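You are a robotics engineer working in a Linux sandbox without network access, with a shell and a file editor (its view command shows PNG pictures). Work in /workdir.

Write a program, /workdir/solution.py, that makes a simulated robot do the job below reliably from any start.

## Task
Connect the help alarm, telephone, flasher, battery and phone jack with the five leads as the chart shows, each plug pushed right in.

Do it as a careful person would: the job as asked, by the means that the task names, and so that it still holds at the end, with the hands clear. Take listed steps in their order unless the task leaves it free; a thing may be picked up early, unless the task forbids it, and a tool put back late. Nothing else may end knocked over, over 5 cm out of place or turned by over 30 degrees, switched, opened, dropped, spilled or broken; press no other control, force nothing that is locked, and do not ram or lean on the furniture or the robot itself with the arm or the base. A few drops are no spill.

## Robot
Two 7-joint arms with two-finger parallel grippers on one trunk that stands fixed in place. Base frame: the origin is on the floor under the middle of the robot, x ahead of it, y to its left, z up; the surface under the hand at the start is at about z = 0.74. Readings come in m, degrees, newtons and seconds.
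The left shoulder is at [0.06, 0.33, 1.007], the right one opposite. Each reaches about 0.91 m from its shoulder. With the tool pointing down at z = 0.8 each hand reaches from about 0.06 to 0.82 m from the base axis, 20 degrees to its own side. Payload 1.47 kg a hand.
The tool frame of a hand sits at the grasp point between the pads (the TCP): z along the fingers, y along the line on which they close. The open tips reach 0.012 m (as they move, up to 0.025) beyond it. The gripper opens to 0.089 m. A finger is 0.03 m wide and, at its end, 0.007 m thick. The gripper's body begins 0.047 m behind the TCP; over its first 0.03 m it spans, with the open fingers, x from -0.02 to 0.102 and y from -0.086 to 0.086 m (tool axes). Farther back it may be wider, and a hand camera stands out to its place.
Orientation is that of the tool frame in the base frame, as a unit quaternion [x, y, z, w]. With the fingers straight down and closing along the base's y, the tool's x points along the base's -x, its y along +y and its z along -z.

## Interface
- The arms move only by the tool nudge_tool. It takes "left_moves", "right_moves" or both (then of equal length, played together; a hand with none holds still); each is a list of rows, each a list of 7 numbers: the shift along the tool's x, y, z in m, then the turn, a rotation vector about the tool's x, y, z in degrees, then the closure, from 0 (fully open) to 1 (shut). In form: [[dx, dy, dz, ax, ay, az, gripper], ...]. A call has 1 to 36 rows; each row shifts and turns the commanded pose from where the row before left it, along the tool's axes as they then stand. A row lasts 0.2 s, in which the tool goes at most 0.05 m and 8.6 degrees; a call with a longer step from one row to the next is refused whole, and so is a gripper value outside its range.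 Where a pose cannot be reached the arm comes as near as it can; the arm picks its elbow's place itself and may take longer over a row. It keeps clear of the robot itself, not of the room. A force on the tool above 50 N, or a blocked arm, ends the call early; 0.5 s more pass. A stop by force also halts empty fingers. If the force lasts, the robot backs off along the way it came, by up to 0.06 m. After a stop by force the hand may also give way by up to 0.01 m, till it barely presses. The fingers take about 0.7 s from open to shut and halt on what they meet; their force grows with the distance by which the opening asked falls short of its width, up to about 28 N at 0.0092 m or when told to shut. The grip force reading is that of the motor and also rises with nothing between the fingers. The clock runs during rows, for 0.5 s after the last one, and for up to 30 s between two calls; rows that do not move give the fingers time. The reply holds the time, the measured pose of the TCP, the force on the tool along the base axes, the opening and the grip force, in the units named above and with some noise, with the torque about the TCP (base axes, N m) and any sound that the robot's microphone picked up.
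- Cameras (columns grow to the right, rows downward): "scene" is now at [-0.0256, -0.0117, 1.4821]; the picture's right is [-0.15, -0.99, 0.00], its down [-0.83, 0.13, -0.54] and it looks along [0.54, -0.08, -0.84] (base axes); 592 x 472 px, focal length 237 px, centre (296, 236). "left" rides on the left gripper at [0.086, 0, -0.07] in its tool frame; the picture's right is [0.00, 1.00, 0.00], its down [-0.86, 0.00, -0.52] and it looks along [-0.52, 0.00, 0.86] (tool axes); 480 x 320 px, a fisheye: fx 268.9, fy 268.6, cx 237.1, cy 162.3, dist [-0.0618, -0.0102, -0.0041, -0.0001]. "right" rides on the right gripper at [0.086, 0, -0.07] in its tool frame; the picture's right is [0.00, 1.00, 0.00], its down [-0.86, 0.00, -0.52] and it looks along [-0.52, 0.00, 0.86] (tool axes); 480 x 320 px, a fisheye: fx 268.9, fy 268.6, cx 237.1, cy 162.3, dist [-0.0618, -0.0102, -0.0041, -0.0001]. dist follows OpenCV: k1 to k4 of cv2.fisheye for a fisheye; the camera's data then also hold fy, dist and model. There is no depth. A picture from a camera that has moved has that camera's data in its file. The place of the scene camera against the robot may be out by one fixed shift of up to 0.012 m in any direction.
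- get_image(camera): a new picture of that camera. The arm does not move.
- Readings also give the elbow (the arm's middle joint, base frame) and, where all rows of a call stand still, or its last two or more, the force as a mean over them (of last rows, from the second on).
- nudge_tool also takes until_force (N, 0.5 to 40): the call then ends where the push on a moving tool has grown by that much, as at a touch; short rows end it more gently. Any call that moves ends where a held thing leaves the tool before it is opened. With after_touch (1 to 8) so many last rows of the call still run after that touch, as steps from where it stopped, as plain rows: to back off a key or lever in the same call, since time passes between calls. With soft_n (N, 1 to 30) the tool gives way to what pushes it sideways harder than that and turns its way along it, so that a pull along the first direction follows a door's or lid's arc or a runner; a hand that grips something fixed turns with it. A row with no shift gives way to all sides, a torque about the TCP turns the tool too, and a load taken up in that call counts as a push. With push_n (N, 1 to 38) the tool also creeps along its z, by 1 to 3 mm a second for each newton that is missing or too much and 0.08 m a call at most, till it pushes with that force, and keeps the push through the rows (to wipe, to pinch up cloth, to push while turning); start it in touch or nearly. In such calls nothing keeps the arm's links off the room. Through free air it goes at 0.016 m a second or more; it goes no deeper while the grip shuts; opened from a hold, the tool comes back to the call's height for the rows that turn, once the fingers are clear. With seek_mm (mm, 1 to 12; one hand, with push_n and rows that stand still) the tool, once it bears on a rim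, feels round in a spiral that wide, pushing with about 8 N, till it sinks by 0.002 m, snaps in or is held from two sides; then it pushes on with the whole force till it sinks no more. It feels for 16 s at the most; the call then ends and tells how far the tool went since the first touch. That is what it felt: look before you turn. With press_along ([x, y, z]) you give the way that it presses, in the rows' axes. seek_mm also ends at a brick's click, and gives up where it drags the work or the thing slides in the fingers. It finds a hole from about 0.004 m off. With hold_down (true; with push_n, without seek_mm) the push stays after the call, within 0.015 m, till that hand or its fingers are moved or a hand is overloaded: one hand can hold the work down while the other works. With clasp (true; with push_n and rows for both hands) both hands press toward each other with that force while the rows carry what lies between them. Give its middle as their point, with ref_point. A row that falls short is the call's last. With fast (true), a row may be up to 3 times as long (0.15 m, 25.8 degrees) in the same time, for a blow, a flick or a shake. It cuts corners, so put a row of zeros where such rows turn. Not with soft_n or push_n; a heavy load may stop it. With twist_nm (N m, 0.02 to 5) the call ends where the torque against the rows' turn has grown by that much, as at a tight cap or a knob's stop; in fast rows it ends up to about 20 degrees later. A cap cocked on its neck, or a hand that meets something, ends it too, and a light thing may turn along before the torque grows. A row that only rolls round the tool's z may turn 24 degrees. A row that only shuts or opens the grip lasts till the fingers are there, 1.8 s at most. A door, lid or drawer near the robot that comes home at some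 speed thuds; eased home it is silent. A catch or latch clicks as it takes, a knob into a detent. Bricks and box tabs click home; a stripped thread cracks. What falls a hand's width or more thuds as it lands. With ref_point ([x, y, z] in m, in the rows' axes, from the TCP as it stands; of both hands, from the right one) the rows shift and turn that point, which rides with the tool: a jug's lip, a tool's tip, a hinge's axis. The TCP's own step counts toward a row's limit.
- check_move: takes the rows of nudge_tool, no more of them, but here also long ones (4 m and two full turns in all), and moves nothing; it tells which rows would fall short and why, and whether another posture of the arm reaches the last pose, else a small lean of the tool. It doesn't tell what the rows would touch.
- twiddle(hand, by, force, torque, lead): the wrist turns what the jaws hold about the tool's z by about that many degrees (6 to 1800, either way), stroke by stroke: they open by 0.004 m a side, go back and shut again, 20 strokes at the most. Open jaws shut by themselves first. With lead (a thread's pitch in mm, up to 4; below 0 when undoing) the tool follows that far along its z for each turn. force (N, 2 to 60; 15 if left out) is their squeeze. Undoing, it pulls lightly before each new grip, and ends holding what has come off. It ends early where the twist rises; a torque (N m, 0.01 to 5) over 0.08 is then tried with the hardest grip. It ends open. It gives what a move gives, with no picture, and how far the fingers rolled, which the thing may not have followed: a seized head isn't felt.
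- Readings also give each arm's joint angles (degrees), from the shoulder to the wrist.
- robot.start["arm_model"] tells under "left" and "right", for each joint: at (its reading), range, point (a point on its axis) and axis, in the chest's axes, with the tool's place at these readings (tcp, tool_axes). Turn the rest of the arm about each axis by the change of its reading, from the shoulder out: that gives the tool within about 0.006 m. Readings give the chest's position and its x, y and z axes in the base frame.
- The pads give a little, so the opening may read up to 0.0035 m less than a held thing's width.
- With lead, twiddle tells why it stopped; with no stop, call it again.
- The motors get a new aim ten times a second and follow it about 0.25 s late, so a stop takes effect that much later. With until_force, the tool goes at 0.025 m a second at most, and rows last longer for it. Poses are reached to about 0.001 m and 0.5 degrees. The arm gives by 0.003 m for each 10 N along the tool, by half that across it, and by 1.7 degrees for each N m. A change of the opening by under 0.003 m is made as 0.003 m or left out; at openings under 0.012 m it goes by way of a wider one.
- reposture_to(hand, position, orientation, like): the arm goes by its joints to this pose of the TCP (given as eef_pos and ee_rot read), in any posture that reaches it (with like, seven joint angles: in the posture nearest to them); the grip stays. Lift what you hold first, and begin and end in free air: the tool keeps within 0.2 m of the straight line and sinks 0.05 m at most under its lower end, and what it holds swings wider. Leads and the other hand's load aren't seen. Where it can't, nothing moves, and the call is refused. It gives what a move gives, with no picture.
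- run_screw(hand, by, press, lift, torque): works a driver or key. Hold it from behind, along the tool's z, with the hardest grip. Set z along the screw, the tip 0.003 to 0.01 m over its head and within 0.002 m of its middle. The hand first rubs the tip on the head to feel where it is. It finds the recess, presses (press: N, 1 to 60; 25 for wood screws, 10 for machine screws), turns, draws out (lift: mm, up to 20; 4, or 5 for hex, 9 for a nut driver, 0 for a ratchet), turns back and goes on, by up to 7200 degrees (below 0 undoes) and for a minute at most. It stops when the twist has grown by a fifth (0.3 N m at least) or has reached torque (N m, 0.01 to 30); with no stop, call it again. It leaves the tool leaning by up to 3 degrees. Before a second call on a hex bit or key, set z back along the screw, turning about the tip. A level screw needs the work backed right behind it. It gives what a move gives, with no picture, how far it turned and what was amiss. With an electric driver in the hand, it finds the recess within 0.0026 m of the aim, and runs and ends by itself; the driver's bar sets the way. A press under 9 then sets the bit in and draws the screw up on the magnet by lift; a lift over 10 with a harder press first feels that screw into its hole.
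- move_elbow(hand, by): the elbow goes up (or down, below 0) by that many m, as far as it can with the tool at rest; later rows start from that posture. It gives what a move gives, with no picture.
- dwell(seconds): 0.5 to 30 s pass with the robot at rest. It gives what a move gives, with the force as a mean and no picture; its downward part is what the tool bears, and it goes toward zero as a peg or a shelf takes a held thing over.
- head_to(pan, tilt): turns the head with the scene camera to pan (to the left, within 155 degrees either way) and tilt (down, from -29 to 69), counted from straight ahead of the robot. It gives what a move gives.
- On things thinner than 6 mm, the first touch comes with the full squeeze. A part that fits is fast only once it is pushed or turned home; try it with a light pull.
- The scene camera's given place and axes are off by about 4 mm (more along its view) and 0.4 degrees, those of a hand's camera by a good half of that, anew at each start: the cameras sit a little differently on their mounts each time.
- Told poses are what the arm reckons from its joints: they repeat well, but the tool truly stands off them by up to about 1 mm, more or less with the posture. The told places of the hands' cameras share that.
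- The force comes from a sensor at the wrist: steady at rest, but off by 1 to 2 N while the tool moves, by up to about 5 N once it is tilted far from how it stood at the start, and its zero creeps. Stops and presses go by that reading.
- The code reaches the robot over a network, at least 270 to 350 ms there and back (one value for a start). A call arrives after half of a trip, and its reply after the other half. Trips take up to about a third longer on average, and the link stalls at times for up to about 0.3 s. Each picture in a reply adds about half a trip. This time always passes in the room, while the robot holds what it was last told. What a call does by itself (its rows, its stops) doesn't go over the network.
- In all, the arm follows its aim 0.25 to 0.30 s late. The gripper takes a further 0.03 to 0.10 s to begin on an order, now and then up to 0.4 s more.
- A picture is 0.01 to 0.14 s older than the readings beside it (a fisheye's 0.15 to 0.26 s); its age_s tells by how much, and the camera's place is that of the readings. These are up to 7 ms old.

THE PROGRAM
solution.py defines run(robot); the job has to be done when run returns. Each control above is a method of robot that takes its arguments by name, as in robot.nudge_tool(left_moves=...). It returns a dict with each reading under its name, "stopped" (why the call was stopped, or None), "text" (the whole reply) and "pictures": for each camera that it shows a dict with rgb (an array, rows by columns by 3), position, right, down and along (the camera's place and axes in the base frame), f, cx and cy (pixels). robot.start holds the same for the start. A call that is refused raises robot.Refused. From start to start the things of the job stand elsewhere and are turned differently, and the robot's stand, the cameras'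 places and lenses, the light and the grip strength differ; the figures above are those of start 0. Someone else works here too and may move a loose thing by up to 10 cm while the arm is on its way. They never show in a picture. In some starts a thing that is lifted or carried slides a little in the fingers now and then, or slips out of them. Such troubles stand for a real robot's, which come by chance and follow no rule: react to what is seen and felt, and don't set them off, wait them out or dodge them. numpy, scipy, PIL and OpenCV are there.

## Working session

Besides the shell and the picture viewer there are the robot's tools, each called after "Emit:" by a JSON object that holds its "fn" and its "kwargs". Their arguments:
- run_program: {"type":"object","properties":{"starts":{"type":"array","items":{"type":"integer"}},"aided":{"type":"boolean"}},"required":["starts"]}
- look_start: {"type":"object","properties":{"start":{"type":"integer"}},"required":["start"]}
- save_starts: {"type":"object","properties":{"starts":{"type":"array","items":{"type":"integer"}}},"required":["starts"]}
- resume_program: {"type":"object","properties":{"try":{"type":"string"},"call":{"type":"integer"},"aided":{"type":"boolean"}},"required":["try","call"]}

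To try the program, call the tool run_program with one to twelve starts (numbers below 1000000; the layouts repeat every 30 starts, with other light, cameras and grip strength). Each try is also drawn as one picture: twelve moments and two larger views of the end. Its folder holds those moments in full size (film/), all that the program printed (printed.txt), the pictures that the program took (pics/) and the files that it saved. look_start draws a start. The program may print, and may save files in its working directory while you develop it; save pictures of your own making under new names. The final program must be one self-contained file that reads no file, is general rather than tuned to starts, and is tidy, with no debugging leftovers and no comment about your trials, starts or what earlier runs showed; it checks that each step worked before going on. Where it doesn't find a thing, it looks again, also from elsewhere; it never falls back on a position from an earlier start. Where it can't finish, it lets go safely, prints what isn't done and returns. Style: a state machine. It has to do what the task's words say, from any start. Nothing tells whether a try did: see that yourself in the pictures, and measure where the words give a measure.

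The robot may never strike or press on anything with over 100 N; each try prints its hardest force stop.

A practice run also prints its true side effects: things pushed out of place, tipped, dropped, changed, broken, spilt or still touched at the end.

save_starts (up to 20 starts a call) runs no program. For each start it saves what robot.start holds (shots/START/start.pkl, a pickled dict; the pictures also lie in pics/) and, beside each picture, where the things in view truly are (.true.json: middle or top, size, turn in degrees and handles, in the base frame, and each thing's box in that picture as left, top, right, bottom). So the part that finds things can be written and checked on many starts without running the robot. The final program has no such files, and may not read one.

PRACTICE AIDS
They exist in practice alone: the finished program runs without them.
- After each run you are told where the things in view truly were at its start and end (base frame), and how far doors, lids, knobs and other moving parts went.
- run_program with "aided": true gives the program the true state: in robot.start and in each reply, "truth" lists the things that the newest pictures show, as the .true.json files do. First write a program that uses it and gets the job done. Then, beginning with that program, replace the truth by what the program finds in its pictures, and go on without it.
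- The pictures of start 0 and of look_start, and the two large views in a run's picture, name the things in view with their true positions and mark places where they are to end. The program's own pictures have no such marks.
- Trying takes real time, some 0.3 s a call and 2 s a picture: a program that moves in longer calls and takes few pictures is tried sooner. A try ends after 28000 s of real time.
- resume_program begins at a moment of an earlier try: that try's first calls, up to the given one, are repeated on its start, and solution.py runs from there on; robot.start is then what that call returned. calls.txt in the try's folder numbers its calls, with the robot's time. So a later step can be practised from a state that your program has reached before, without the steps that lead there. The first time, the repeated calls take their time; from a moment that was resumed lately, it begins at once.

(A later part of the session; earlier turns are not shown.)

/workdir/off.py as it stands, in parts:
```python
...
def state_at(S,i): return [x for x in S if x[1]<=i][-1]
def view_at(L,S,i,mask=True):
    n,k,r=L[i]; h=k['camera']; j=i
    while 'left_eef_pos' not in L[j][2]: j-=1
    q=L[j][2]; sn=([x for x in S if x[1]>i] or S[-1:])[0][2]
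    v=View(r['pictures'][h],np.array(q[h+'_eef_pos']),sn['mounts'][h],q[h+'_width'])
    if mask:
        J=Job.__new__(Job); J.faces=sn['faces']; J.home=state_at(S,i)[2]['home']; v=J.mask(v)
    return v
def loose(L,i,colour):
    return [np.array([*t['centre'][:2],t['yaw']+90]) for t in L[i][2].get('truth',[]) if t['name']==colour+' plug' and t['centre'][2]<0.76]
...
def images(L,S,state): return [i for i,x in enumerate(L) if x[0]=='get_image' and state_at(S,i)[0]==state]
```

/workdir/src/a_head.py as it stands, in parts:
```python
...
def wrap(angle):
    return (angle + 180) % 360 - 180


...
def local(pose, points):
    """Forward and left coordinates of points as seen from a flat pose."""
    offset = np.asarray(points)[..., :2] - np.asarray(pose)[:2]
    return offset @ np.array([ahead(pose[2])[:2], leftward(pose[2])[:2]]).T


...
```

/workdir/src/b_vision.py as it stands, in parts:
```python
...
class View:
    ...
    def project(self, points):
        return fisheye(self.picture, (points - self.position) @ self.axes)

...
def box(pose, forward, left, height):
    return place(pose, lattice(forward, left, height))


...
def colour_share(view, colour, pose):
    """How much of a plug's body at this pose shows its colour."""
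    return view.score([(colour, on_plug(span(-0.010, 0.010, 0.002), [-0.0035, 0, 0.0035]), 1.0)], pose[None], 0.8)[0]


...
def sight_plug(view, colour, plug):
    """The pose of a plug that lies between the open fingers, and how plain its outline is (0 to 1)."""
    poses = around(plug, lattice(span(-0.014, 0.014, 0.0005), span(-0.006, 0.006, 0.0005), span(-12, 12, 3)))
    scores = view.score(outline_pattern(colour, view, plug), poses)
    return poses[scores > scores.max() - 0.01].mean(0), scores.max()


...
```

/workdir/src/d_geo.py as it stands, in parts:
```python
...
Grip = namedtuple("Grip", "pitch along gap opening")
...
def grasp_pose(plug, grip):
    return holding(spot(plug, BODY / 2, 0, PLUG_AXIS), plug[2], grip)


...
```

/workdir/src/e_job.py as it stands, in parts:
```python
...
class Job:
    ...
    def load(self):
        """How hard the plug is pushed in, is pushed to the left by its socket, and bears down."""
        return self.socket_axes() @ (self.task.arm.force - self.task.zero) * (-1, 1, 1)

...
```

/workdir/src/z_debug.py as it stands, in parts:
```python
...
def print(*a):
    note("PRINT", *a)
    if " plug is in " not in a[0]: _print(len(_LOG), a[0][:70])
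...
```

```bash
cd /workdir; cat src/b_vision.py
```

```text
# --------------------------------------------------------------------------- seeing

CAMERA_PLACE = np.array([0.0853, 0.0001, -0.0711])
CAMERA_AXES = np.array([[0, -0.8561, -0.5168], [1, 0, 0], [0, -0.5168, 0.8561]])

# Outline of an open finger in the tool frame (mm): ends of each edge, and a point inside it.
FINGER_EDGES = [
    ((10.9, 44.4, 9.7), (-10.5, 44.4, 9.6), 8), ((-14.0, 44.4, 5.0), (-14.0, 44.4, -20.8), 10),
    ((15, 53.0, -11.4), (15, 53.1, -25.6), 7), ((15, 52.1, 5.9), (15, 52.1, -3.3), 4),
    ((15, 47.0, 9.9), (15, 49.5, 9.7), 3), ((15, 63.2, -43.0), (15, 67.3, -47.2), 4),
    ((15, 56.5, -30.9), (15, 58.5, -31.2), 3),
]
FINGER_MIDDLE = (6, 44.4, -8)
LINK_MIDDLE = (15, 56, -44)


def fisheye(picture, rays):
    """Pixels at which a hand camera sees rays given in its own axes."""
    radius = np.hypot(rays[..., 0], rays[..., 1]) + 1e-9
    angle = np.minimum(np.arctan2(radius, rays[..., 2]), 1.35)
    square = angle * angle
    k1, k2, k3, k4 = picture["dist"]
    scale = angle * (1 + square * (k1 + square * (k2 + square * (k3 + square * k4)))) / radius
    return np.stack([picture["cx"] + picture["f"] * scale * rays[..., 0],
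                     picture["cy"] + picture["fy"] * scale * rays[..., 1]], -1)


def sample(image, pixels):
    """Values of a float image at an array (rows, columns, 2) of pixels; zero outside it."""
    pixels = pixels.astype(np.float32)
    return np.vstack([cv2.remap(image, pixels[i:i + 20000], None, cv2.INTER_LINEAR)
                      for i in range(0, len(pixels), 20000)])


def blur(image, sigma):
    return cv2.GaussianBlur(image.astype(np.float32), (0, 0), sigma)


def camera_mount(picture):
    """Where the camera truly sits in the tool frame, from the outline of the open fingers."""
    def pixels(points):
        return fisheye(picture, (points - CAMERA_PLACE) @ CAMERA_AXES)

    points, normals = [], []
    for start, end, count in FINGER_EDGES:
        for mirror in np.array([[1e-3, 1e-3, 1e-3], [1e-3, -1e-3, 1e-3]]):
            edge = np.linspace(start, end, count) * mirror
            along = pixels(edge[-1]) - pixels(edge[0])
            normal = along[::-1] * [1, -1] / np.linalg.norm(along)
            inside = pixels(mirror * (LINK_MIDDLE if start[2] < -30 else FINGER_MIDDLE))
            points.append(edge)
            normals += [normal * np.sign((pixels(edge).mean(0) - inside) @ normal)] * count
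    points, normals = np.vstack(points), np.array(normals)
    grey = blur(np.sqrt(picture["rgb"].mean(2)), 1.0)
    best = np.zeros(4)      # the camera's shift, and how far blur has swollen the outline
    for step, reach in ((1e-3, 11), (4e-4, 2), (1.5e-4, 2), (5e-5, 2)):
        steps = np.arange(-reach, reach + 1) * step
        tries = best + lattice(steps, steps, steps, steps * 1000 if reach == 2 else [0])
        outline = pixels(points - tries[:, None, :3]) + normals * tries[:, None, 3:]
        contrast = sample(grey, outline + 1.5 * normals) - sample(grey, outline - 1.5 * normals)
        scores = np.tanh(contrast / 4).mean(1)
        best = tries[scores.argmax()]
    return CAMERA_PLACE + best[:3], scores.max()


def finger_reach(opening):
    """How far the finger tips stand beyond the TCP."""
    return np.interp(opening, [0.03, 0.053, 0.072, 0.089], [0.025, 0.022, 0.018, 0.012])


class View:
    """A hand camera's picture with its true place, turned into maps that patterns are read from."""

    def __init__(self, picture, tcp, mount, opening):
        self.picture = picture
        self.axes = np.array([picture["right"], picture["down"], picture["along"]], float).T
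        tool = self.axes @ CAMERA_AXES.T
        self.position = tcp + tool @ mount
        rows, columns = np.indices(picture["rgb"].shape[:2])
        self.seen = (np.hypot(columns - picture["cx"], rows - picture["cy"]) < 243).astype(np.float32)
        tip, half = finger_reach(opening), opening / 2
        for side in (-1, 1):
            pad = lattice([-0.016, 0.016], [half - 0.0005, half + 0.010], [tip - 0.04, tip])
            link = np.vstack([lattice([-0.016, 0.016], [half + 0.001, half + 0.020], [tip - 0.039]),
                              lattice([-0.016, 0.020], [0.008 + half / 2, 0.050 + half / 1.5], [-0.047])])
            for part in (pad, link):
                self.hide(tcp + (part * [1, side, 1]) @ tool.T)
        self.tone = self.against_wood()
        self.maps = {}

    def against_wood(self):
        """Brightness, warmth and greenness of each pixel against those of the wood near it."""
        red, green, blue = np.log(blur(self.picture["rgb"], 0.7) + 4).transpose(2, 0, 1)
        tone = np.dstack([(red + green + blue) / 3, red - blue, green - (red + blue) / 2])
        wood = np.array([4.3, 0.73, 0.08])
        for reach in ((1.2, 0.28, 0.09), (0.8, 0.15, 0.06), (0.8, 0.15, 0.06)):
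            bare = (np.abs(tone - wood) < reach).all(2) & (self.seen > 0)
            if bare.any():
                wood = np.median(tone[bare], 0)
        near = (blur(tone * bare[..., None], 18) + 0.03 * wood) / (blur(bare, 18) + 0.03)[..., None]
        return (tone - near).astype(np.float32)

    def project(self, points):
        return fisheye(self.picture, (points - self.position) @ self.axes)

    def sharpness(self, points):
        """1 for points near the camera and the picture's middle, falling to 0 where small things blur."""
        radius = np.linalg.norm(self.project(points) - (self.picture["cx"], self.picture["cy"]), axis=-1)
        return ramp(radius, 215, 130) * ramp(np.linalg.norm(points - self.position, axis=-1), 0.55, 0.33)

    def hide(self, corners):
        """Leave out what the convex body with these corners covers."""
        ends = np.array([(a, b) for a in corners for b in corners])
        edges = np.linspace(ends[:, 0], ends[:, 1], 7).reshape(-1, 3)
        if (((edges - self.position) @ self.axes)[:, 2] > 0).any():
            cv2.fillConvexPoly(self.seen, cv2.convexHull(np.round(self.project(edges)).astype(np.int32)), 0)

    def without(self, colours):
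        """The same view with the cords of some colours painted over by what lies beside them."""
        cords = blur(np.max([0 * self.seen, *map(self.map, colours)], 0) > 0.4, 1.0) > 0.15
        paint = ~cords * self.seen
        beside = blur(self.tone * paint[..., None], 2.2) / (blur(paint, 2.2) + 1e-3)[..., None]
        painted = copy(self)
        painted.tone, painted.maps = np.where(cords[..., None], beside, self.tone), {"not wood": self.map("not wood")}
        return painted

    def map(self, name):
        """For each pixel, how well (0 to 1) it answers to the name."""
        if name not in self.maps:
            self.maps[name] = self.make_map(name).astype(np.float32)
        return self.maps[name]

    def make_map(self, name):
        if name.startswith("not "):
            return 1 - self.map(name[4:])
        if name in SHADES:
            return np.prod([ramp(self.tone[..., part], *limits) for part, *limits in SHADES[name]], 0)
        if name == "wood":
            bright, warm, green = self.tone.transpose(2, 0, 1)
            tint = np.maximum(np.hypot(warm, 1.5 * green), -warm - 0.4 * bright)
            return ramp(tint, 0.38, 0.12) * ramp(bright, -1.0, -0.55)
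        if name.endswith(" tint"):
            full = np.array(TINTS[name[:-5]]) * (1, 1.5)
            tint = self.tone[..., 1:] * (1, 1.5)
            share = tint @ full / (full @ full)
            return ramp(share, 0.15, 0.85) * ramp(np.linalg.norm(tint - share[..., None] * full, axis=2), 0.6, 0.3)
        if name.endswith(" cord"):
            return cv2.morphologyEx(self.map(name[:-5]), cv2.MORPH_OPEN, np.ones((3, 3)))
        if name == "keys":
            return ramp(blur(self.map("dark print"), 5), 0.08, 0.25) * self.map("not wood")
        grey = blur(self.picture["rgb"].mean(2), 0.7)
        disc = cv2.getStructuringElement(cv2.MORPH_ELLIPSE, (19, 19))
        if name == "dark print":
            ground = cv2.morphologyEx(grey, cv2.MORPH_CLOSE, disc)
            return ramp((ground - grey) / (ground + 10), 0.04, 0.6)
        ground = cv2.morphologyEx(grey, cv2.MORPH_OPEN, disc)
        return ramp((grey - ground) / (ground + 25), 0.06, 0.8)

    def read(self, name, points):
        """The map's values at rows of points, and how far each point is in sight."""
        pixels = self.project(points)
        seen = sample(self.seen, pixels)
        return sample(self.map(name), pixels) * seen, seen

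    def score(self, pattern, poses, needed=0.7):
        """How well a pattern fits at each pose; a part of it that is mostly out of sight counts less."""
        total = 0
        for name, points, weight in pattern:
            values, seen = self.read(name, place(poses, points))
            total = total + weight * values.sum(1) / np.maximum(seen.sum(1), needed * len(points))
        return total

    def refine(self, pattern, pose, levels, needed=0.7):
        """Climb to the best fit near a pose; each level gives a shift, a turn and their multiples."""
        for shift, turn, count in levels:
            steps = np.arange(-count, count + 1)
            poses = around(pose, lattice(steps * shift, steps * shift, np.unique(steps * turn)))
            scores = self.score(pattern, poses, needed)
            pose = poses[scores.argmax()]
        return pose, scores.max()


# --------------------------------------------------------------------------- finding devices

def on_face(sides, heights):
    return lattice([0], sides, heights)


def oval(side, width, height, square):
    """Points on an outline round a socket's middle."""
    angles = np.radians(np.arange(0, 360, 22.5))
    rim = np.column_stack([np.cos(angles), np.sin(angles)])
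    if square:
        rim /= np.abs(rim).max(1, keepdims=True)
    rim = rim * (width / 2, height / 2) + (side, SOCKET_AXIS)
    return np.column_stack([np.zeros(len(rim)), rim])


def socket_pattern(device, sockets, weight):
    """Dark holes in a light face, or light rings on a dark one."""
    def outlines(*margins):
        return np.vstack([oval(s.side, s.kind.hole[0] + 2 * m, s.kind.hole[1] + 2 * m, s.kind.keyed)
                          for s in sockets for m in margins])

    if device.shade == "charcoal":
        return [("light print", outlines(0.0006), 2 * weight),
                ("light print", outlines(-0.002, 0.003), -2 * weight)]
    return [("dark print", outlines(-0.0007), weight), ("dark print", outlines(0.0012), -weight)]


def face_pattern(device, margin, taken=()):
    """A device's front: its colour over the wood, its lettering and its free sockets."""
    ink = "light print" if device.shade == "charcoal" else "dark print"
    half = device.width / 2 - margin - 0.002
    sides = span(-half, half, device.width / 24)
    words = [(0.0, *device.title)] + [(s.side, s.label, *device.labels) for s in device.sockets.values()]
    letters, borders = [], []
    for side, width, foot, head in words:
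        across = span(side - width / 2 + 0.001, side + width / 2 - 0.001, 0.002 + margin / 2)
        upright = span(foot + 0.001, head - 0.001, 0.003)
        letters.append(on_face(across, upright))
        borders += [on_face(across, [foot - 0.003]), on_face(across[::2], [head + 0.003]),
                    on_face([side - width / 2 - 0.003, side + width / 2 + 0.003], np.repeat(upright, 2))]
    pattern = [("wood", on_face(sides, [device.foot - margin]), 0.5),
               ("not wood", on_face(sides, [device.foot + margin]), 0.5),
               (ink, np.vstack(letters), 1.5), (ink, np.vstack(borders), -1.5)]
    free = [socket for label, socket in device.sockets.items() if label not in taken]
    return pattern + (socket_pattern(device, free, 1.0) if free else [])


def block_pattern(device):
    """A face of the right shade and width that stands on the wood, with the device's mark on top."""
    half = device.width / 2
    sides = np.linspace(-half + 0.006, half - 0.006, 8)
    shade, forward, left, height = device.mark
    return [("wood", on_face(sides, [-0.012]), 0.5),
            (device.shade, on_face(sides, [0.014, 0.026, 0.063]), 1.0),
            ("wood", on_face([-half - 0.011, half + 0.011], [0.0, 0.008]), 0.3),
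            (shade, lattice(np.linspace(*forward, 3), np.linspace(*left, 4), [height]), 0.7)]


def box(pose, forward, left, height):
    return place(pose, lattice(forward, left, height))


def device_box(name, pose, margin=0.0):
    device = DEVICES[name]
    half = device.width / 2 + margin + (0.018 if device.friction == FIXED else 0)
    return box(pose, [-margin, device.depth], [-half, half], [0, device.height])


def fit_face(view, name, pose, taken=(), needed=0.7):
    """The exact pose of a face that is known to within a centimetre, and the fit's score."""
    device = DEVICES[name]
    pose, _ = view.refine(face_pattern(device, 0.005, taken), pose, [(0.003, 2.5, 4), (0.0015, 1.2, 2)], needed)
    return view.refine(face_pattern(device, 0.002, taken), pose,
                       [(0.0008, 0.6, 3), (0.0003, 0.3, 2), (0.00012, 0.12, 2)], needed)


def rated_face(view, name, pose, taken=()):
    """Like fit_face, with a score for the whole device (about 3 or more if it is plainly there)."""
    device = DEVICES[name]
    pose, score = fit_face(view, name, pose, taken)
    no_holes = 0.4 if len(taken) == len(device.sockets) else 0.0
    return pose, 0.7 * score + no_holes + view.score(block_pattern(device), pose[None])[0]


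def find_face(view, name, taken=()):
    """Search a whole view for a device's face; gives its pose and its score."""
    device = DEVICES[name]
    cells = lattice(span(0.30, 0.95, 0.006), span(-0.70, 0.70, 0.007), [0])
    scores = view.score([("wood", on_face([-0.01, 0.01], [-0.012]), 0.5),
                         (device.shade, on_face([-0.012, 0.012], [0.014, 0.026]), 0.5)], cells)
    cells = cells[np.argsort(-scores)[:2000]]
    poses = (cells[:, None] + lattice([0], [0], span(-56, 56, 7))).reshape(-1, 3)
    scores = view.score(block_pattern(device), poses)
    finds = []
    for _ in range(3):
        guess = poses[scores.argmax()]
        scores[np.linalg.norm(poses[:, :2] - guess[:2], axis=1) < 0.015] = -1
        finds.append(rated_face(view, name, guess, taken))
    return max(finds, key=lambda find: find[1])


def row_of(faces):
    """The middle of the row of devices, whose ends are fixed to the table."""
    left, right = faces["phone jack"], faces["flasher"]
    return np.array([*(left + right)[:2] / 2, np.degrees(np.arctan2(right[0] - left[0], left[1] - right[1]))])


def sight_socket(view, name, label, face, taken):
    """A face's pose from close by, set sideways by the one hole; the score is that of the hole."""
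    device = DEVICES[name]
    pattern = face_pattern(device, 0.002, taken) + socket_pattern(device, [device.sockets[label]], 1.0)
    face, _ = view.refine(pattern, face, [(0.001, 0, 7), (0.0003, 0, 2), (0.00012, 0, 2)], 0.35)
    moves = lattice(span(-0.002, 0.002, 0.0002), span(-0.002, 0.002, 0.0001), [0])
    scores = view.score(socket_pattern(device, [device.sockets[label]], 1.0), around(face, moves), 0.5)
    best = moves[scores >= scores.max() - 0.1 * abs(scores.max())].mean(0)
    note("hole", best * 1000)
    return np.array([*spot(face, 0, best[1])[:2], face[2]]), scores.max()


# --------------------------------------------------------------------------- finding plugs

def on_plug(forward, left):
    return lattice(forward, left, [PLUG_AXIS])


def plug_pattern(colour):
    """A thick stretch of the lead's colour with the thin boot and cord on one end only."""
    other = "not " + colour
    cord = lattice(span(-0.044, -0.026, 0.003), [0], [0.004])
    beyond = span(0.020, 0.030, 0.005) + (0.011 if colour == "grey" else 0)
    return [(colour, on_plug(span(-0.011, 0.011, 0.0037), [-0.004, 0, 0.004]), 0.30),
            (colour, on_plug([-0.021, -0.017], [0]), 0.08),
            ("not wood", cord, 0.14),
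            (other, on_plug(span(-0.010, 0.010, 0.005), [-0.013, 0.013]), 0.18),
            (other, on_plug([-0.030, -0.025, -0.020], [-0.0075, 0.0075]), 0.12),
            (other, on_plug(beyond, [-0.003, 0, 0.003]), 0.10),
            ("wood", on_plug([-0.03, 0, 0.03], [-0.022, 0.022]), 0.08)]


def outline_pattern(colour, view, pose):
    """Points just inside and just outside the outline that a plug's body shows in this view."""
    kind = kind_of(colour)
    slope = np.abs(local(pose, view.position)) / (view.position[2] - TABLE - PLUG_AXIS)
    end = BODY / 2 + PLUG_AXIS * slope[0] * (1 if kind.keyed else 0.6)
    half = kind.width / 2 + PLUG_AXIS * slope[1] if kind.keyed else PLUG_AXIS * np.hypot(1, slope[1])

    def ring(margin):
        points = [on_plug(span(-0.011, 0.011, 0.002), [-half - margin, half + margin]),
                  on_plug([-end - margin] * 3, [-0.0055, 0.0055]),
                  on_plug(span(-0.024, -0.018, 0.002), [-0.003 - margin, 0.003 + margin])]
        if colour != "grey":
            points.append(on_plug([end + margin], span(-0.005, 0.005, 0.002)))
        return np.vstack(points)

    return [(f"{colour} tint", ring(-0.001), 0.5), (f"not {colour} tint", ring(0.001), 0.5)]


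def colour_share(view, colour, pose):
    """How much of a plug's body at this pose shows its colour."""
    return view.score([(colour, on_plug(span(-0.010, 0.010, 0.002), [-0.0035, 0, 0.0035]), 1.0)], pose[None], 0.8)[0]


def plug_score(view, colour, pose):
    """From 0 to 1: how surely a plug of this colour lies at the pose."""
    def share(name, forward, left):
        return view.score([(name, on_plug(forward, left), 1.0)], pose[None], 0.8)[0]

    flanks = share(f"{colour} tint", span(-0.010, 0.010, 0.002), [-0.0045, 0.0045])
    thick = min(colour_share(view, colour, pose) + 0.1, flanks)
    corded = share("not wood", span(-0.034, -0.024, 0.002), [0])
    on_table = min(share("wood", span(-0.04, 0.01, 0.01), side * span(0.018, 0.04, 0.007)) for side in (-1, 1))
    gates = ramp(thick, 0.4, 0.75) * ramp(corded, 0.1, 0.5) * ramp(on_table, 0.1, 0.4)
    return gates * view.score(plug_pattern(colour), pose[None], 0.9)[0]


def likely(yaw):
    """A plug that seems to point back at the robot has more often a cord lying across its nose."""
    return 1 - 0.2 * ramp(np.abs(wrap(yaw)), 100, 140)


def fit_outline(view, colour, pose):
    """The exact pose of a plug that is known to within a few millimetres."""
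    levels = [(0.0012, 3, 3), (0.0005, 1.2, 2), (0.0002, 0.5, 2)]
    return view.refine(outline_pattern(colour, view, pose), pose, levels)[0]


def find_plugs(view, colour):
    """Poses of the plugs of a colour that lie in a view, each with its score, the best first."""
    xs, ys = span(0.15, 0.90, 0.003), span(-0.70, 0.70, 0.003)
    cells = lattice(xs, ys, [TABLE + PLUG_AXIS]).reshape(len(xs), len(ys), 3)
    thick = blur(view.read(colour, cells)[0], 1.3) * ramp(blur(view.read("wood", cells)[0], 6), 0.1, 0.4)
    thick *= view.sharpness(cells) > 0
    found, own_cord = [], [(f"{colour} tint", lattice(span(-0.040, -0.028, 0.003), [0], [0.004]), 0.12)]
    for _ in range(7):
        row, column = np.unravel_index(thick.argmax(), thick.shape)
        if thick[row, column] < 0.4:
            break
        cv2.circle(thick, (int(column), int(row)), 5, 0, -1)
        steps = span(-0.012, 0.012, 0.003)
        poses = lattice(xs[row] + steps, ys[column] + steps, np.arange(-180, 180, 12))
        scores = view.score(plug_pattern(colour) + own_cord, poses, 0.9) * likely(poses[:, 2])
        pose = fit_outline(view, colour, poses[scores.argmax()])
        trust = likely(pose[2]) * (0.8 + 0.2 * view.sharpness(spot(pose)))
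        found.append((pose, trust * plug_score(view, colour, pose)))
    return apart(found)


def apart(found):
    """The best of each group of finds (pose, score, ...) that are the same plug."""
    kept = []
    for find in sorted(found, key=lambda find: -find[1]):
        if all((np.abs(local(other[0], find[0])) > (0.03, 0.009)).any() for other in kept):
            kept.append(find)
    return kept


def spot_plugs(view, colour, hanging):
    """Like find_plugs, but also finds those over which the cords of other leads hang."""
    covered = find_plugs(view.without(hanging), colour) if hanging else []
    return apart(find_plugs(view, colour)
                 + [(pose, 0.92 * score) for pose, score in covered if colour_share(view, colour, pose) > 0.3])


def sight_plug(view, colour, plug):
    """The pose of a plug that lies between the open fingers, and how plain its outline is (0 to 1)."""
    poses = around(plug, lattice(span(-0.014, 0.014, 0.0005), span(-0.006, 0.006, 0.0005), span(-12, 12, 3)))
    scores = view.score(outline_pattern(colour, view, plug), poses)
    return poses[scores > scores.max() - 0.01].mean(0), scores.max()


def follow_cord(view, colour, plug):
    """Flat poses along the cord behind a plug, 4 mm apart, and how much of its colour each shows."""
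    tracks, shown, scores = np.array([[[*spot(plug, -BOOT)[:2], plug[2]]]]), np.ones((1, 1)), np.zeros(1)
    turns = np.array([-10, -5, 0, 5, 10])
    for _ in range(24):
        places = place(tracks[:, -1], [0.003 * UP - 0.004 * ahead(turn) for turn in turns])
        tint = view.read(f"{colour} tint", places)[0]
        gains = scores[:, None] + tint + 0.3 * view.read("not wood", places)[0] - 0.002 * turns ** 2
        kept, turn = np.unravel_index(np.argsort(-gains, axis=None)[:300], gains.shape)
        steps = np.column_stack([places[kept, turn, :2], tracks[kept, -1, 2] + turns[turn]])
        tracks, scores = np.hstack([tracks[kept], steps[:, None]]), gains[kept, turn]
        shown = np.column_stack([shown[kept], tint[kept, turn]])
    return tracks[0], shown[0]


def bareness(views, poses):
    """For each pose, the share of plain wood where a plug and the fingers would be, in the best view."""
    zone = lattice(span(-0.050, 0.034, 0.003), span(-0.030, 0.030, 0.003), [0.002, 0.028])
    return np.max([view.read("wood", place(poses, zone))[0].mean(1)
                   * ramp(view.sharpness(place(poses, (0, 0, 0))[:, 0]), 0.1, 0.4) for view in views], 0)


def clutter(view, colour, plug, grip):
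    """How many square millimetres of other things lie under the fingers of a grip or hang in their way."""
    front, outer = BODY / 2 - SET_BACK + grip.along, grip.opening / 2 + 0.008
    zone = lattice(span(front - 0.031, front + 0.002, 0.001), span(-outer, outer, 0.001), [0.003])
    own = np.interp(zone[:, 0], [-0.026, -0.017, -0.015, 0.021, 0.023], [0.0055, 0.007, 0.0105, 0.0105, 0])
    under = place(plug[None], zone[np.abs(zone[:, 1]) >= own])
    over = place(plug, zone) + lattice([0], [0], [0.005, 0.017, 0.029])[:, None]
    return (view.read("not wood", under)[0] > 0.6).sum() \
        + sum((view.read(f"{other} cord", over)[0] > 0.6).sum() for other in CHART if other != colour) / 5


def held_profile(view, plug):
    """How sharply the picture changes along a held plug, given by points on its axis and beside it."""
    light = sample(np.log(blur(view.picture["rgb"], 0.7) + 10), view.project(plug))
    return np.tanh(np.linalg.norm(np.gradient(light, axis=0), axis=2) / 0.08)


def slide(before, after):
    """By how many steps the second of two profiles is shifted, and how much better it fits so."""
    reach = 16
    shifts = np.arange(-reach, reach + 1)
    fits = np.array([np.corrcoef(before[reach:-reach].ravel(), np.roll(after, -shift, 0)[reach:-reach].ravel())[0, 1]
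                     for shift in shifts])
    return shifts[fits.argmax()], fits.max() - fits[reach]


def filled(views, face, socket):
    """From 0 to 1: how plainly a plug's boot and cord stick out of a socket; 1 if no view shows the place."""
    sides = socket.side + span(-0.008, 0.008, 0.001)
    points = place(face[None], lattice(span(-0.044, -0.034, 0.002), sides, [SOCKET_AXIS]))
    reads = [view.read("not wood", points) for view in views if view.sharpness(points).min() > 0.3]
    return max((values.reshape(6, -1).max(1).mean() for values, seen in reads if seen.min() > 0.9), default=1.0)
```

```bash
cd /workdir; cat off.py; cat hh2.py; cat rel.py; cat nt.py; cat lg.py; cat pic.py; ls runs | tail -8
```

```text
from lg import *
import cv2,time
def note(*a): pass
for f in ('a_head','b_vision','c_arm','d_geo','e_job'): exec(open(f'/workdir/src/{f}.py').read())
def state_at(S,i): return [x for x in S if x[1]<=i][-1]
def view_at(L,S,i,mask=True):
    n,k,r=L[i]; h=k['camera']; j=i
    while 'left_eef_pos' not in L[j][2]: j-=1
    q=L[j][2]; sn=([x for x in S if x[1]>i] or S[-1:])[0][2]
    v=View(r['pictures'][h],np.array(q[h+'_eef_pos']),sn['mounts'][h],q[h+'_width'])
    if mask:
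        J=Job.__new__(Job); J.faces=sn['faces']; J.home=state_at(S,i)[2]['home']; v=J.mask(v)
    return v
def loose(L,i,colour):
    return [np.array([*t['centre'][:2],t['yaw']+90]) for t in L[i][2].get('truth',[]) if t['name']==colour+' plug' and t['centre'][2]<0.76]
def hanging_at(S,i,colour): return [c for c in CHART if c!=colour and set(CHART[c])&state_at(S,i)[2]['home']]
def images(L,S,state): return [i for i,x in enumerate(L) if x[0]=='get_image' and state_at(S,i)[0]==state]
from hh import *
st=pickle.load(open('shots/0/start.pkl','rb'))
CH={h:Chain(st['arm_model'][h],np.array(st['chest position']),s) for h,s in (('left',1),('right',-1))}
def pts(ch,q):
    turn,shift=np.eye(3),np.zeros(3); P=[]
    for point,axis,a in zip(ch.points,ch.axes,q-ch.zero):
        P.append(turn@point+shift); turn=turn@Rotation.from_rotvec(a*axis).as_matrix(); shift=P[-1]-turn@point
    pos=turn@ch.tcp+shift; ax=turn@ch.tool; z=ax[:,2]
    return {'body':pos+lattice([0],[-.02,.02],[-.07,-.10])@ax.T,'axis':np.linspace(pos-.1*z,pos-.25*z,8),'wrist':np.linspace(pos-.25*z,P[5],4),'fore':np.linspace(P[5],P[3],14),'cam':(pos+ax@[.07,0,-.085])[None]}
if __name__=='__main__':
  for s in (88,92,34):
    L,S=load(14,s)
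    for n,i,sn in S:
        if n=='release' and DEVICES[sn['task']['end'][0]].holds:
            out=[]
            for j in ([302,303] if i==306 else [])+[i-1,i+1]:
                r=L[j][2]; a,b=[pts(CH[h],np.radians(r[h+'_joint angles'])) for h in CH]
                d=sorted((round(1000*np.linalg.norm(p[:,None]-q,axis=2).min()),k+'-'+l) for k,p in a.items() for l,q in b.items()); out.append(d[0])
            print(s,i,out)
from lg import *
exec(open('src/a_head.py').read())
def rel(L,i,dev,colour):
    T=L[i][2].get('truth',[])
    d=[t for t in T if t['name'].startswith(dev)]; P=[t for t in T if t['name']==colour+' plug']
    if not d: return None
    d=d[0]; D=DEVICES[dev]
    yaw=d['yaw']+90
    if abs(wrap(yaw))>90: yaw=wrap(yaw+180)
    face=np.array([*(np.array(d['centre'])-ahead(yaw)*D.depth/2)[:2],yaw])
    return face,[(np.round(local(face,p['centre'])*1000,1),round(p['centre'][2],4),round(wrap(p['yaw']+90-yaw),1)) for p in P]
if __name__=='__main__':
    L,S=load(*sys.argv[1:3])
    for i in eval(sys.argv[3]): print(i,L[i][0][:5],rel(L,i,sys.argv[4],sys.argv[5]))
import sys,glob,re
def show(run,start,a=0,b=10**9,skip=('face','plugs')):
    f=glob.glob(f'/workdir/runs/{int(run):03d}_start{start}*')[0]+'/notes.txt'
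    last=None;pushes=[]
    def flush():
        if pushes:
            print('    push',' | '.join(pushes)); pushes.clear()
    for l in open(f):
        l=l.rstrip()
        m=re.match(r'\s+(\d+) (\S+)',l); k=re.match(r'(\w+) call (\d+)',l)
        i=int(m.group(1)) if m else int(k.group(2)) if k else a
        if not a<=i<=b: continue
        if m and m.group(2) in skip: continue
        if m and m.group(2)=='push':
            v=l.split()[2:]; pushes.append('%.1f:%.0f,%.0f,%.0f%s'%(float(v[0]),float(v[3]),float(v[4]),float(v[5]),'*' if v[6]=='True' else '')); continue
        if m and m.group(2)=='!' and 'snap' in l and 'None' in l: continue
        if k and k.group(1) in('CHOOSE','CARRY','PUSH','RELEASE','PICK','ALIGN','SEAT'): continue
        flush(); print(re.sub(r"stopped in row (\d+) \((\w)\w+ hand\): the force on the tool (changed|passed its limit at \d+).*",r"[row \1 \2 \3]",l)[:230])
    flush()
if __name__=='__main__':
    A=sys.argv; show(A[1],A[2],int(A[3]) if len(A)>3 else 0,int(A[4]) if len(A)>4 else 10**9,() if len(A)>5 else ('face','plugs','hole'))
import pickle,glob,sys,numpy as np
np.set_printoptions(suppress=True,precision=4,linewidth=200)
def load(run,start):
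    d=pickle.load(open(glob.glob(f'/workdir/runs/{int(run):03d}_start{start}*')[0]+'/log.pkl','rb'))
    import cv2
    for n,k,r in d['log']:
        for p in (r.get('pictures') or {}).values():
            if isinstance(p['rgb'],bytes): p['rgb']=cv2.imdecode(np.frombuffer(p['rgb'],np.uint8),1)[...,::-1].copy()
    return d['log'],d['states']
def show(L,a,b,hs=('left','right')):
    for i in range(a,min(b,len(L))):
        n,k,r=L[i]
        if 't' not in r or 'left_eef_pos' not in r: print(i,n,k if n=='get_image' else r.get('refused')); continue
        print(i,n[:6],'t',r['t'],{x:y for x,y in k.items() if 'moves' not in x and x not in('position','orientation','like','press_along')},*[f"{h[0]} {r[h+'_eef_pos']} F {r.get(h+'_mean force',r[h+'_contact_force'])} w {r[h+'_width']}" for h in hs],(r['stopped'] or '')[:70],r.get('heard',''))
if __name__=='__main__':
    L,S=load(*sys.argv[1:3]); show(L,int(sys.argv[3]),int(sys.argv[4]),sys.argv[5:] or ('left','right'))
from lg import *
import cv2
def grid(items,out='v/a.png',cols=3,scale=1):
    ims=[]
    for L,i in items:
        while not L[i][2].get('pictures') or L[i][0]=='start': i-=1
        p=list(L[i][2]['pictures'].values())[0]; im=cv2.cvtColor(p['rgb'],cv2.COLOR_RGB2BGR)[::-1,::-1].copy(); cv2.putText(im,str(i),(5,20),0,0.7,(0,255,255),2); ims.append(cv2.resize(im,None,fx=scale,fy=scale,interpolation=cv2.INTER_CUBIC))
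    while len(ims)%cols: ims.append(ims[0]*0)
    cv2.imwrite(out,np.vstack([np.hstack(ims[i:i+cols]) for i in range(0,len(ims),cols)]))
if __name__=='__main__':
    items=[]
    for a in sys.argv[2:]:
        s,idx=a.split(':'); L,S=load(sys.argv[1],s); items+=[(L,int(i)) for i in idx.split(',')]
    grid(items,cols=3 if len(items)!=4 else 2)
012_start63
012_start65
013_start87
013_start88
013_start92
014_start34
014_start88
014_start92
```

```bash
cd /workdir; cat > ev9.py <<'E'
from off import *
import pickle
D=[]
for s in (92,88,34):
    L,S=load(14,s)
    for i in images(L,S,'pick'):
        st=state_at(S,i); t=st[2]['task']
        j=i
        while 'left_eef_pos' not in L[j][2]: j-=1
        h=t['arm']; w=L[j][2][h+'_width']
        if w<0.025: continue
        v=view_at(L,S,i,False)
        g=Grip(*t['grip'])
        tcp=np.array(L[j][2][h+'_eef_pos'])
        hold=t['hold'].copy(); hold[:2]+=(tcp-grasp_pose(hold,g).position)[:2]
        T=loose(L,i,t['colour'])
        T=min(T,key=lambda p:np.linalg.norm(p[:2]-hold[:2])) if T else None
        p,sc=sight_plug(v,t['colour'],hold)
        print(s,i,t['colour'][:4],h[0],g.pitch,'land %3.0f'%(1000*t['landing'][1]),'true',None if T is None else (1000*local(hold,T)).round(1),None if T is None else round(wrap(T[2]-hold[2])),'seen',(1000*local(hold,p)).round(1),round(p[2]-hold[2]),'%.2f %.2f'%(sc,colour_share(v,t['colour'],p)))
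        D.append((s,i,t['colour'],v,hold,T))
pickle.dump(D,open('low014.pkl','wb'))
E
python ev9.py
```

```text
92 23 grey l 7 land   0 true [ 1.6 -0.6] -1 seen [-4.3 -0. ] 0 0.83 1.00
92 25 grey l 7 land   0 true [ 5.1 -0.6] -1 seen [-0.3 -0. ] 0 0.84 1.00
92 66 yell r 7 land   0 true [1.2 1.4] 3 seen [-2.  -0.3] -1 0.74 0.84
92 98 blac r 7 land   0 true [-1.9  0.2] 2 seen [3.5 0.5] 0 0.81 1.00
92 132 blac r 7 land   0 true [-1.7  0.4] -1 seen [2.8 0.6] -1 0.77 0.98
92 173 red r 7 land   0 true [-1.4  0.3] 0 seen [ 0.5 -0.4] 0 0.80 1.00
92 216 red r 7 land   0 true [-2.  1.] 1 seen [-2.8  0.3] -1 0.73 0.93
92 261 yell r 7 land  38 true [1.8 1.8] 3 seen [-2.1  0.8] 1 0.72 0.93
92 304 blue l 7 land   0 true [-0.3 -0.3] 0 seen [-0.7 -0.5] 0 0.81 1.00
92 347 blue l 7 land   0 true [-0.5  0.7] 0 seen [1.  0.8] 0 0.79 1.00
92 379 grey l 7 land   0 true [0.3 0.4] 0 seen [-4.5  0.8] 3 0.74 1.00
88 16 grey l 7 land  34 true [-2.7  1.2] -2 seen [-9.1 -0.4] -5 0.75 1.00
88 18 grey l 7 land  34 true [4.7 1.5] -2 seen [-2.   0.7] -3 0.76 1.00
88 53 red r 7 land   0 true [-1.3 -0.1] 0 seen [ 0.7 -0.5] 0 0.81 1.00
88 97 yell r 7 land   0 true [ 0.5 -0.4] 1 seen [ 0.4 -0.9] 2 0.73 0.97
88 129 blac r 7 land   0 true [-1.  0.] 0 seen [-0.3  0.5] 0 0.81 0.99
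88 152 blac r 7 land   7 true [-4.   1.2] 0 seen [-0.9  0.7] 0 0.79 0.99
88 175 blac r 7 land  54 true [-0.4  0.3] -1 seen [0.5 0. ] 0 0.81 1.00
88 197 blac r 2 land   0 true [-2.9 -0.2] -11 seen [ 0.2 -0.1] 0 0.78 0.97
88 239 blac r 7 land   0 true [-0.9 -0.3] -1 seen [ 2.9 -0.2] -1 0.80 0.96
88 285 red l 7 land  34 true [-2.1 -6.9] 6 seen [-2. -6.] 9 0.76 0.98
88 348 yell l 7 land   0 true [0.9 0.9] 4 seen [-4.5  1.2] 4 0.73 0.87
88 404 yell l 7 land   7 true [6.3 1.9] 1 seen [-1.2  1.6] 4 0.75 0.97
88 447 blue l 7 land   0 true [0.4 1.7] 0 seen [-4.  0.] 0 0.77 1.00
88 449 blue l 7 land   0 true [3.7 1.6] 0 seen [-2.3 -0.2] 0 0.77 1.00
88 492 blue l 7 land   0 true [1.  0.8] 0 seen [-5.5  1.5] 3 0.76 1.00
88 494 blue l 7 land   0 true [4.1 0.9] 0 seen [0.8 1.2] 1 0.75 1.00
88 496 blue l 7 land   0 true [-0.2  0.8] 0 seen [-4.9  0.9] 1 0.76 1.00
88 515 blue l 7 land   7 true [1.3 0.3] 0 seen [-4.9  0.5] 2 0.75 1.00
88 517 blue l 7 land   7 true [5.3 0.4] 0 seen [0.4 0.5] 1 0.76 1.00
88 547 grey l 7 land   0 true [0.7 0.4] 0 seen [-6.9  0.1] 0 0.71 0.99
34 15 yell r 7 land   0 true [ 1.3 -0.6] 0 seen [-6. -1.] -3 0.78 0.94
34 17 yell r 7 land   0 true [5.8 0.2] 0 seen [-0.2  0.4] 1 0.75 0.98
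34 49 grey l 7 land   0 true [ 1.1 -0.9] 0 seen [-6.5 -1. ] -3 0.79 1.00
34 51 grey l 7 land   0 true [ 7.4 -0.8] 0 seen [0. 0.] 0 0.82 0.99
34 99 blac r 7 land  34 true [-22.1  -9.7] 3 seen [-3.2 -6. ] 12 0.63 0.51
34 133 red r 7 land   0 true [-1.6 -0.9] 0 seen [ 0.8 -1. ] 0 0.80 1.00
34 176 blac r 7 land   0 true [-3.9 -0.1] -1 seen [ 3.3 -0.5] 0 0.75 1.00
34 178 blac r 7 land   0 true [-7.4 -0.5] -1 seen [-1.1 -0.5] -1 0.73 1.00
34 251 blac r 7 land   7 true [-2.2 -0.3] 0 seen [ 3.5 -0. ] 0 0.84 0.82
34 253 blac r 7 land   7 true [-5.6 -0.1] 0 seen [-3.3  0. ] 0 0.82 0.95
34 289 yell l 7 land  54 true [-44.1  -7.3] -9 seen [-12.7  -4.4] 6 0.54 0.00
34 309 red l 7 land   0 true [-1.  -0.5] -1 seen [-3.5 -0.5] 0 0.74 0.98
34 351 yell l 7 land   0 true [-0.3  1.9] 2 seen [-6.9  0.8] 2 0.72 0.83
34 395 blue l 7 land   0 true [ 1.  -1.4] 0 seen [ 1.8 -0.7] 0 0.77 1.00
34 439 blue l 7 land   0 true [ 1.3 -1.6] -1 seen [-2.9 -0.4] 0 0.78 1.00
34 441 blue l 7 land   0 true [ 5.  -1.1] -1 seen [1. 0.] 0 0.82 1.00
34 498 grey l 7 land   0 true [ 1.5 -0.9] 2 seen [-4.   1.5] 6 0.77 1.00
34 500 grey l 7 land   0 true [ 6.9 -0.6] 2 seen [-1.2  0.5] 3 0.80 1.00
34 552 grey l 7 land  -7 true [ 1.6 -0.3] 2 seen [-5.5 -0. ] 0 0.79 0.98
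34 554 grey l 7 land  -7 true [ 7.5 -0.5] 2 seen [-0.4  0.3] 2 0.81 0.89
```

```bash
cd /workdir; cat > ev9b.py <<'E'
from off import *
import pickle
D=pickle.load(open('low014.pkl','rb'))
want=[(92,23),(92,98),(88,547),(34,15),(34,176),(34,99),(88,285),(88,404),(34,49)]
ims=[]
for s,i,c,v,hold,T in D:
    if (s,i) in want:
        im=cv2.resize(v.picture['rgb'][...,::-1],None,fx=3,fy=3,interpolation=cv2.INTER_CUBIC)
        im=np.clip(im*1.3,0,255).astype(np.uint8)
        m=cv2.resize(v.seen,None,fx=3,fy=3)
        im[cv2.Canny((m*255).astype(np.uint8),50,100)>0]=(255,0,255)
        for pose,col in ((hold,(0,255,0)),):
            for p in v.project(box(pose,[-.013,.013],[-.007,.007],[0,.013])): cv2.circle(im,tuple(((p+.5)*3).astype(int)),2,col,-1)
        im=im[100:100+480,720-230:720+230][::-1,::-1].copy(); cv2.putText(im,f'{s}:{i}',(5,20),0,0.7,(0,255,255),2); ims.append(im)
cv2.imwrite('v/a.png',np.vstack([np.hstack(ims[i:i+3]) for i in (0,3,6)]))
E
python ev9b.py && echo ok
```

```text
ok
```

View /workdir/v/a.png

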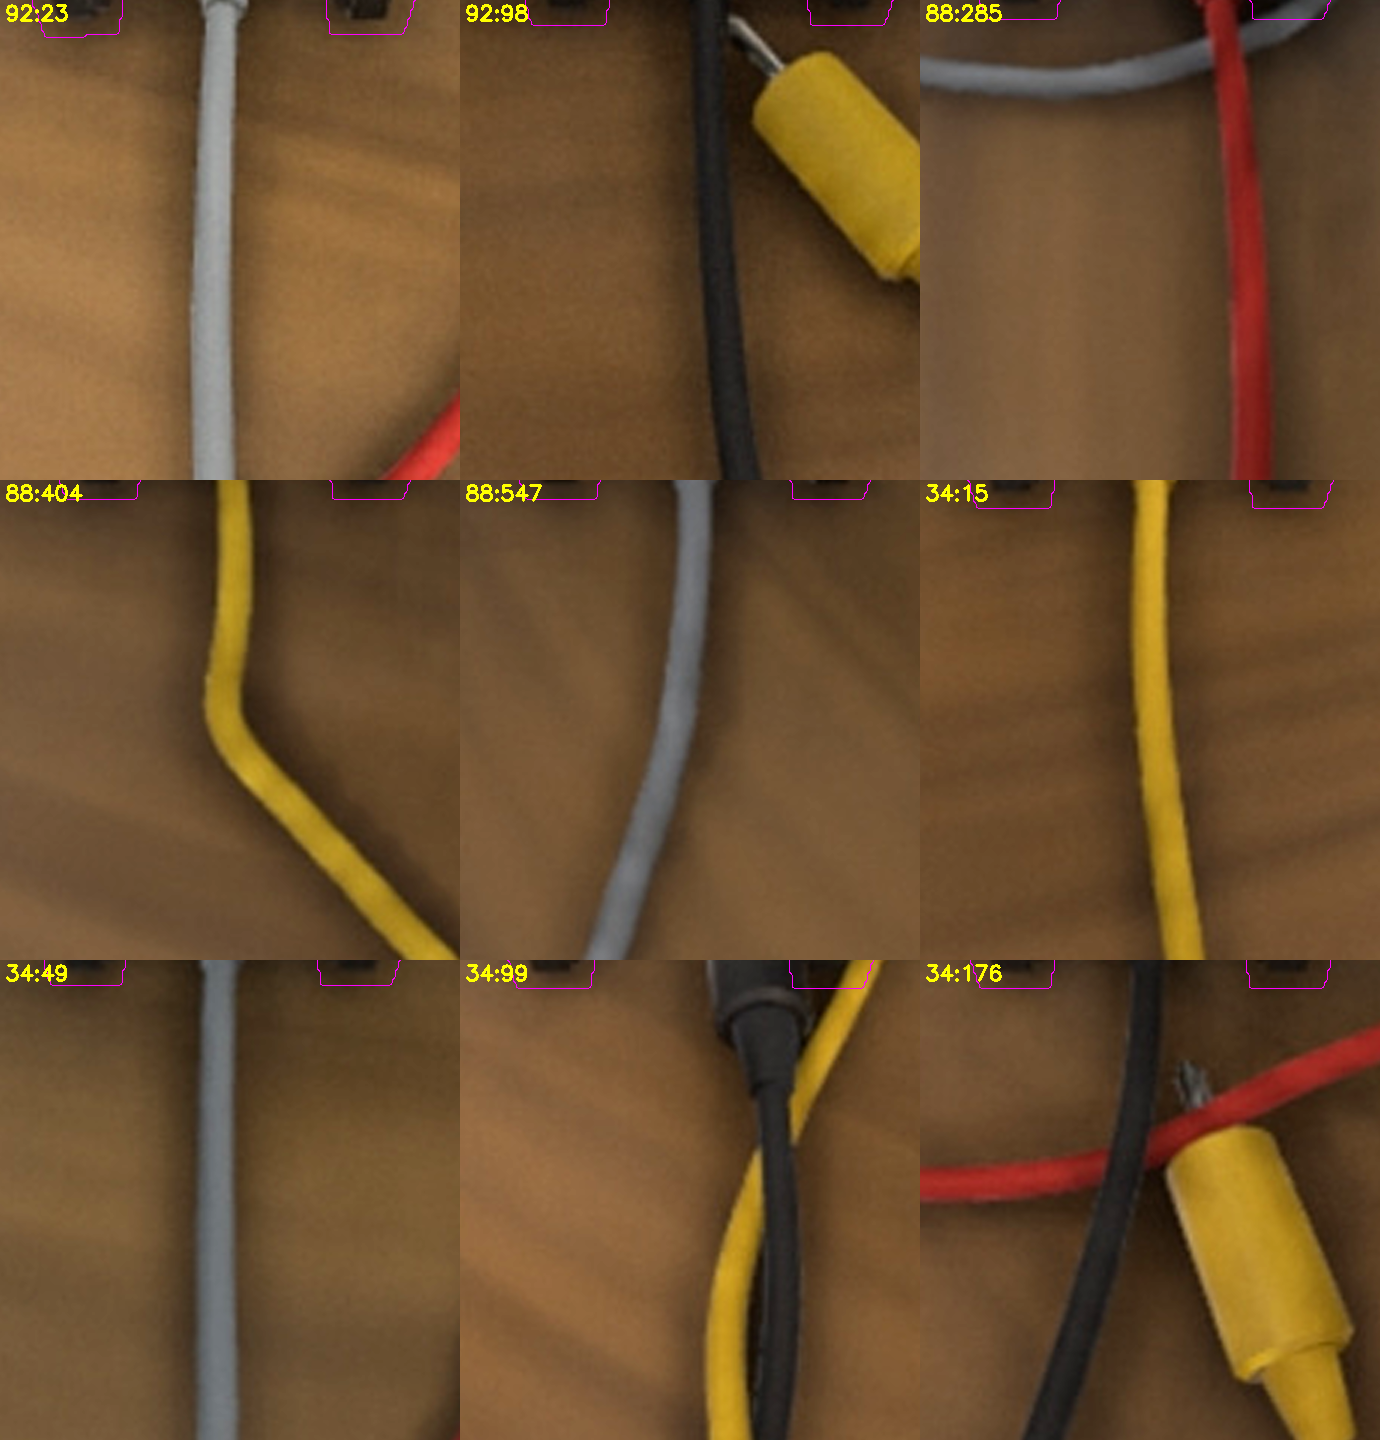

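```bash
cd /workdir; sed -i 's/im\[100:100+480,720-230:720+230\]/im[520:520+330,720-200:720+200]/' ev9b.py; python ev9b.py && echo ok
```

```text
ok
```

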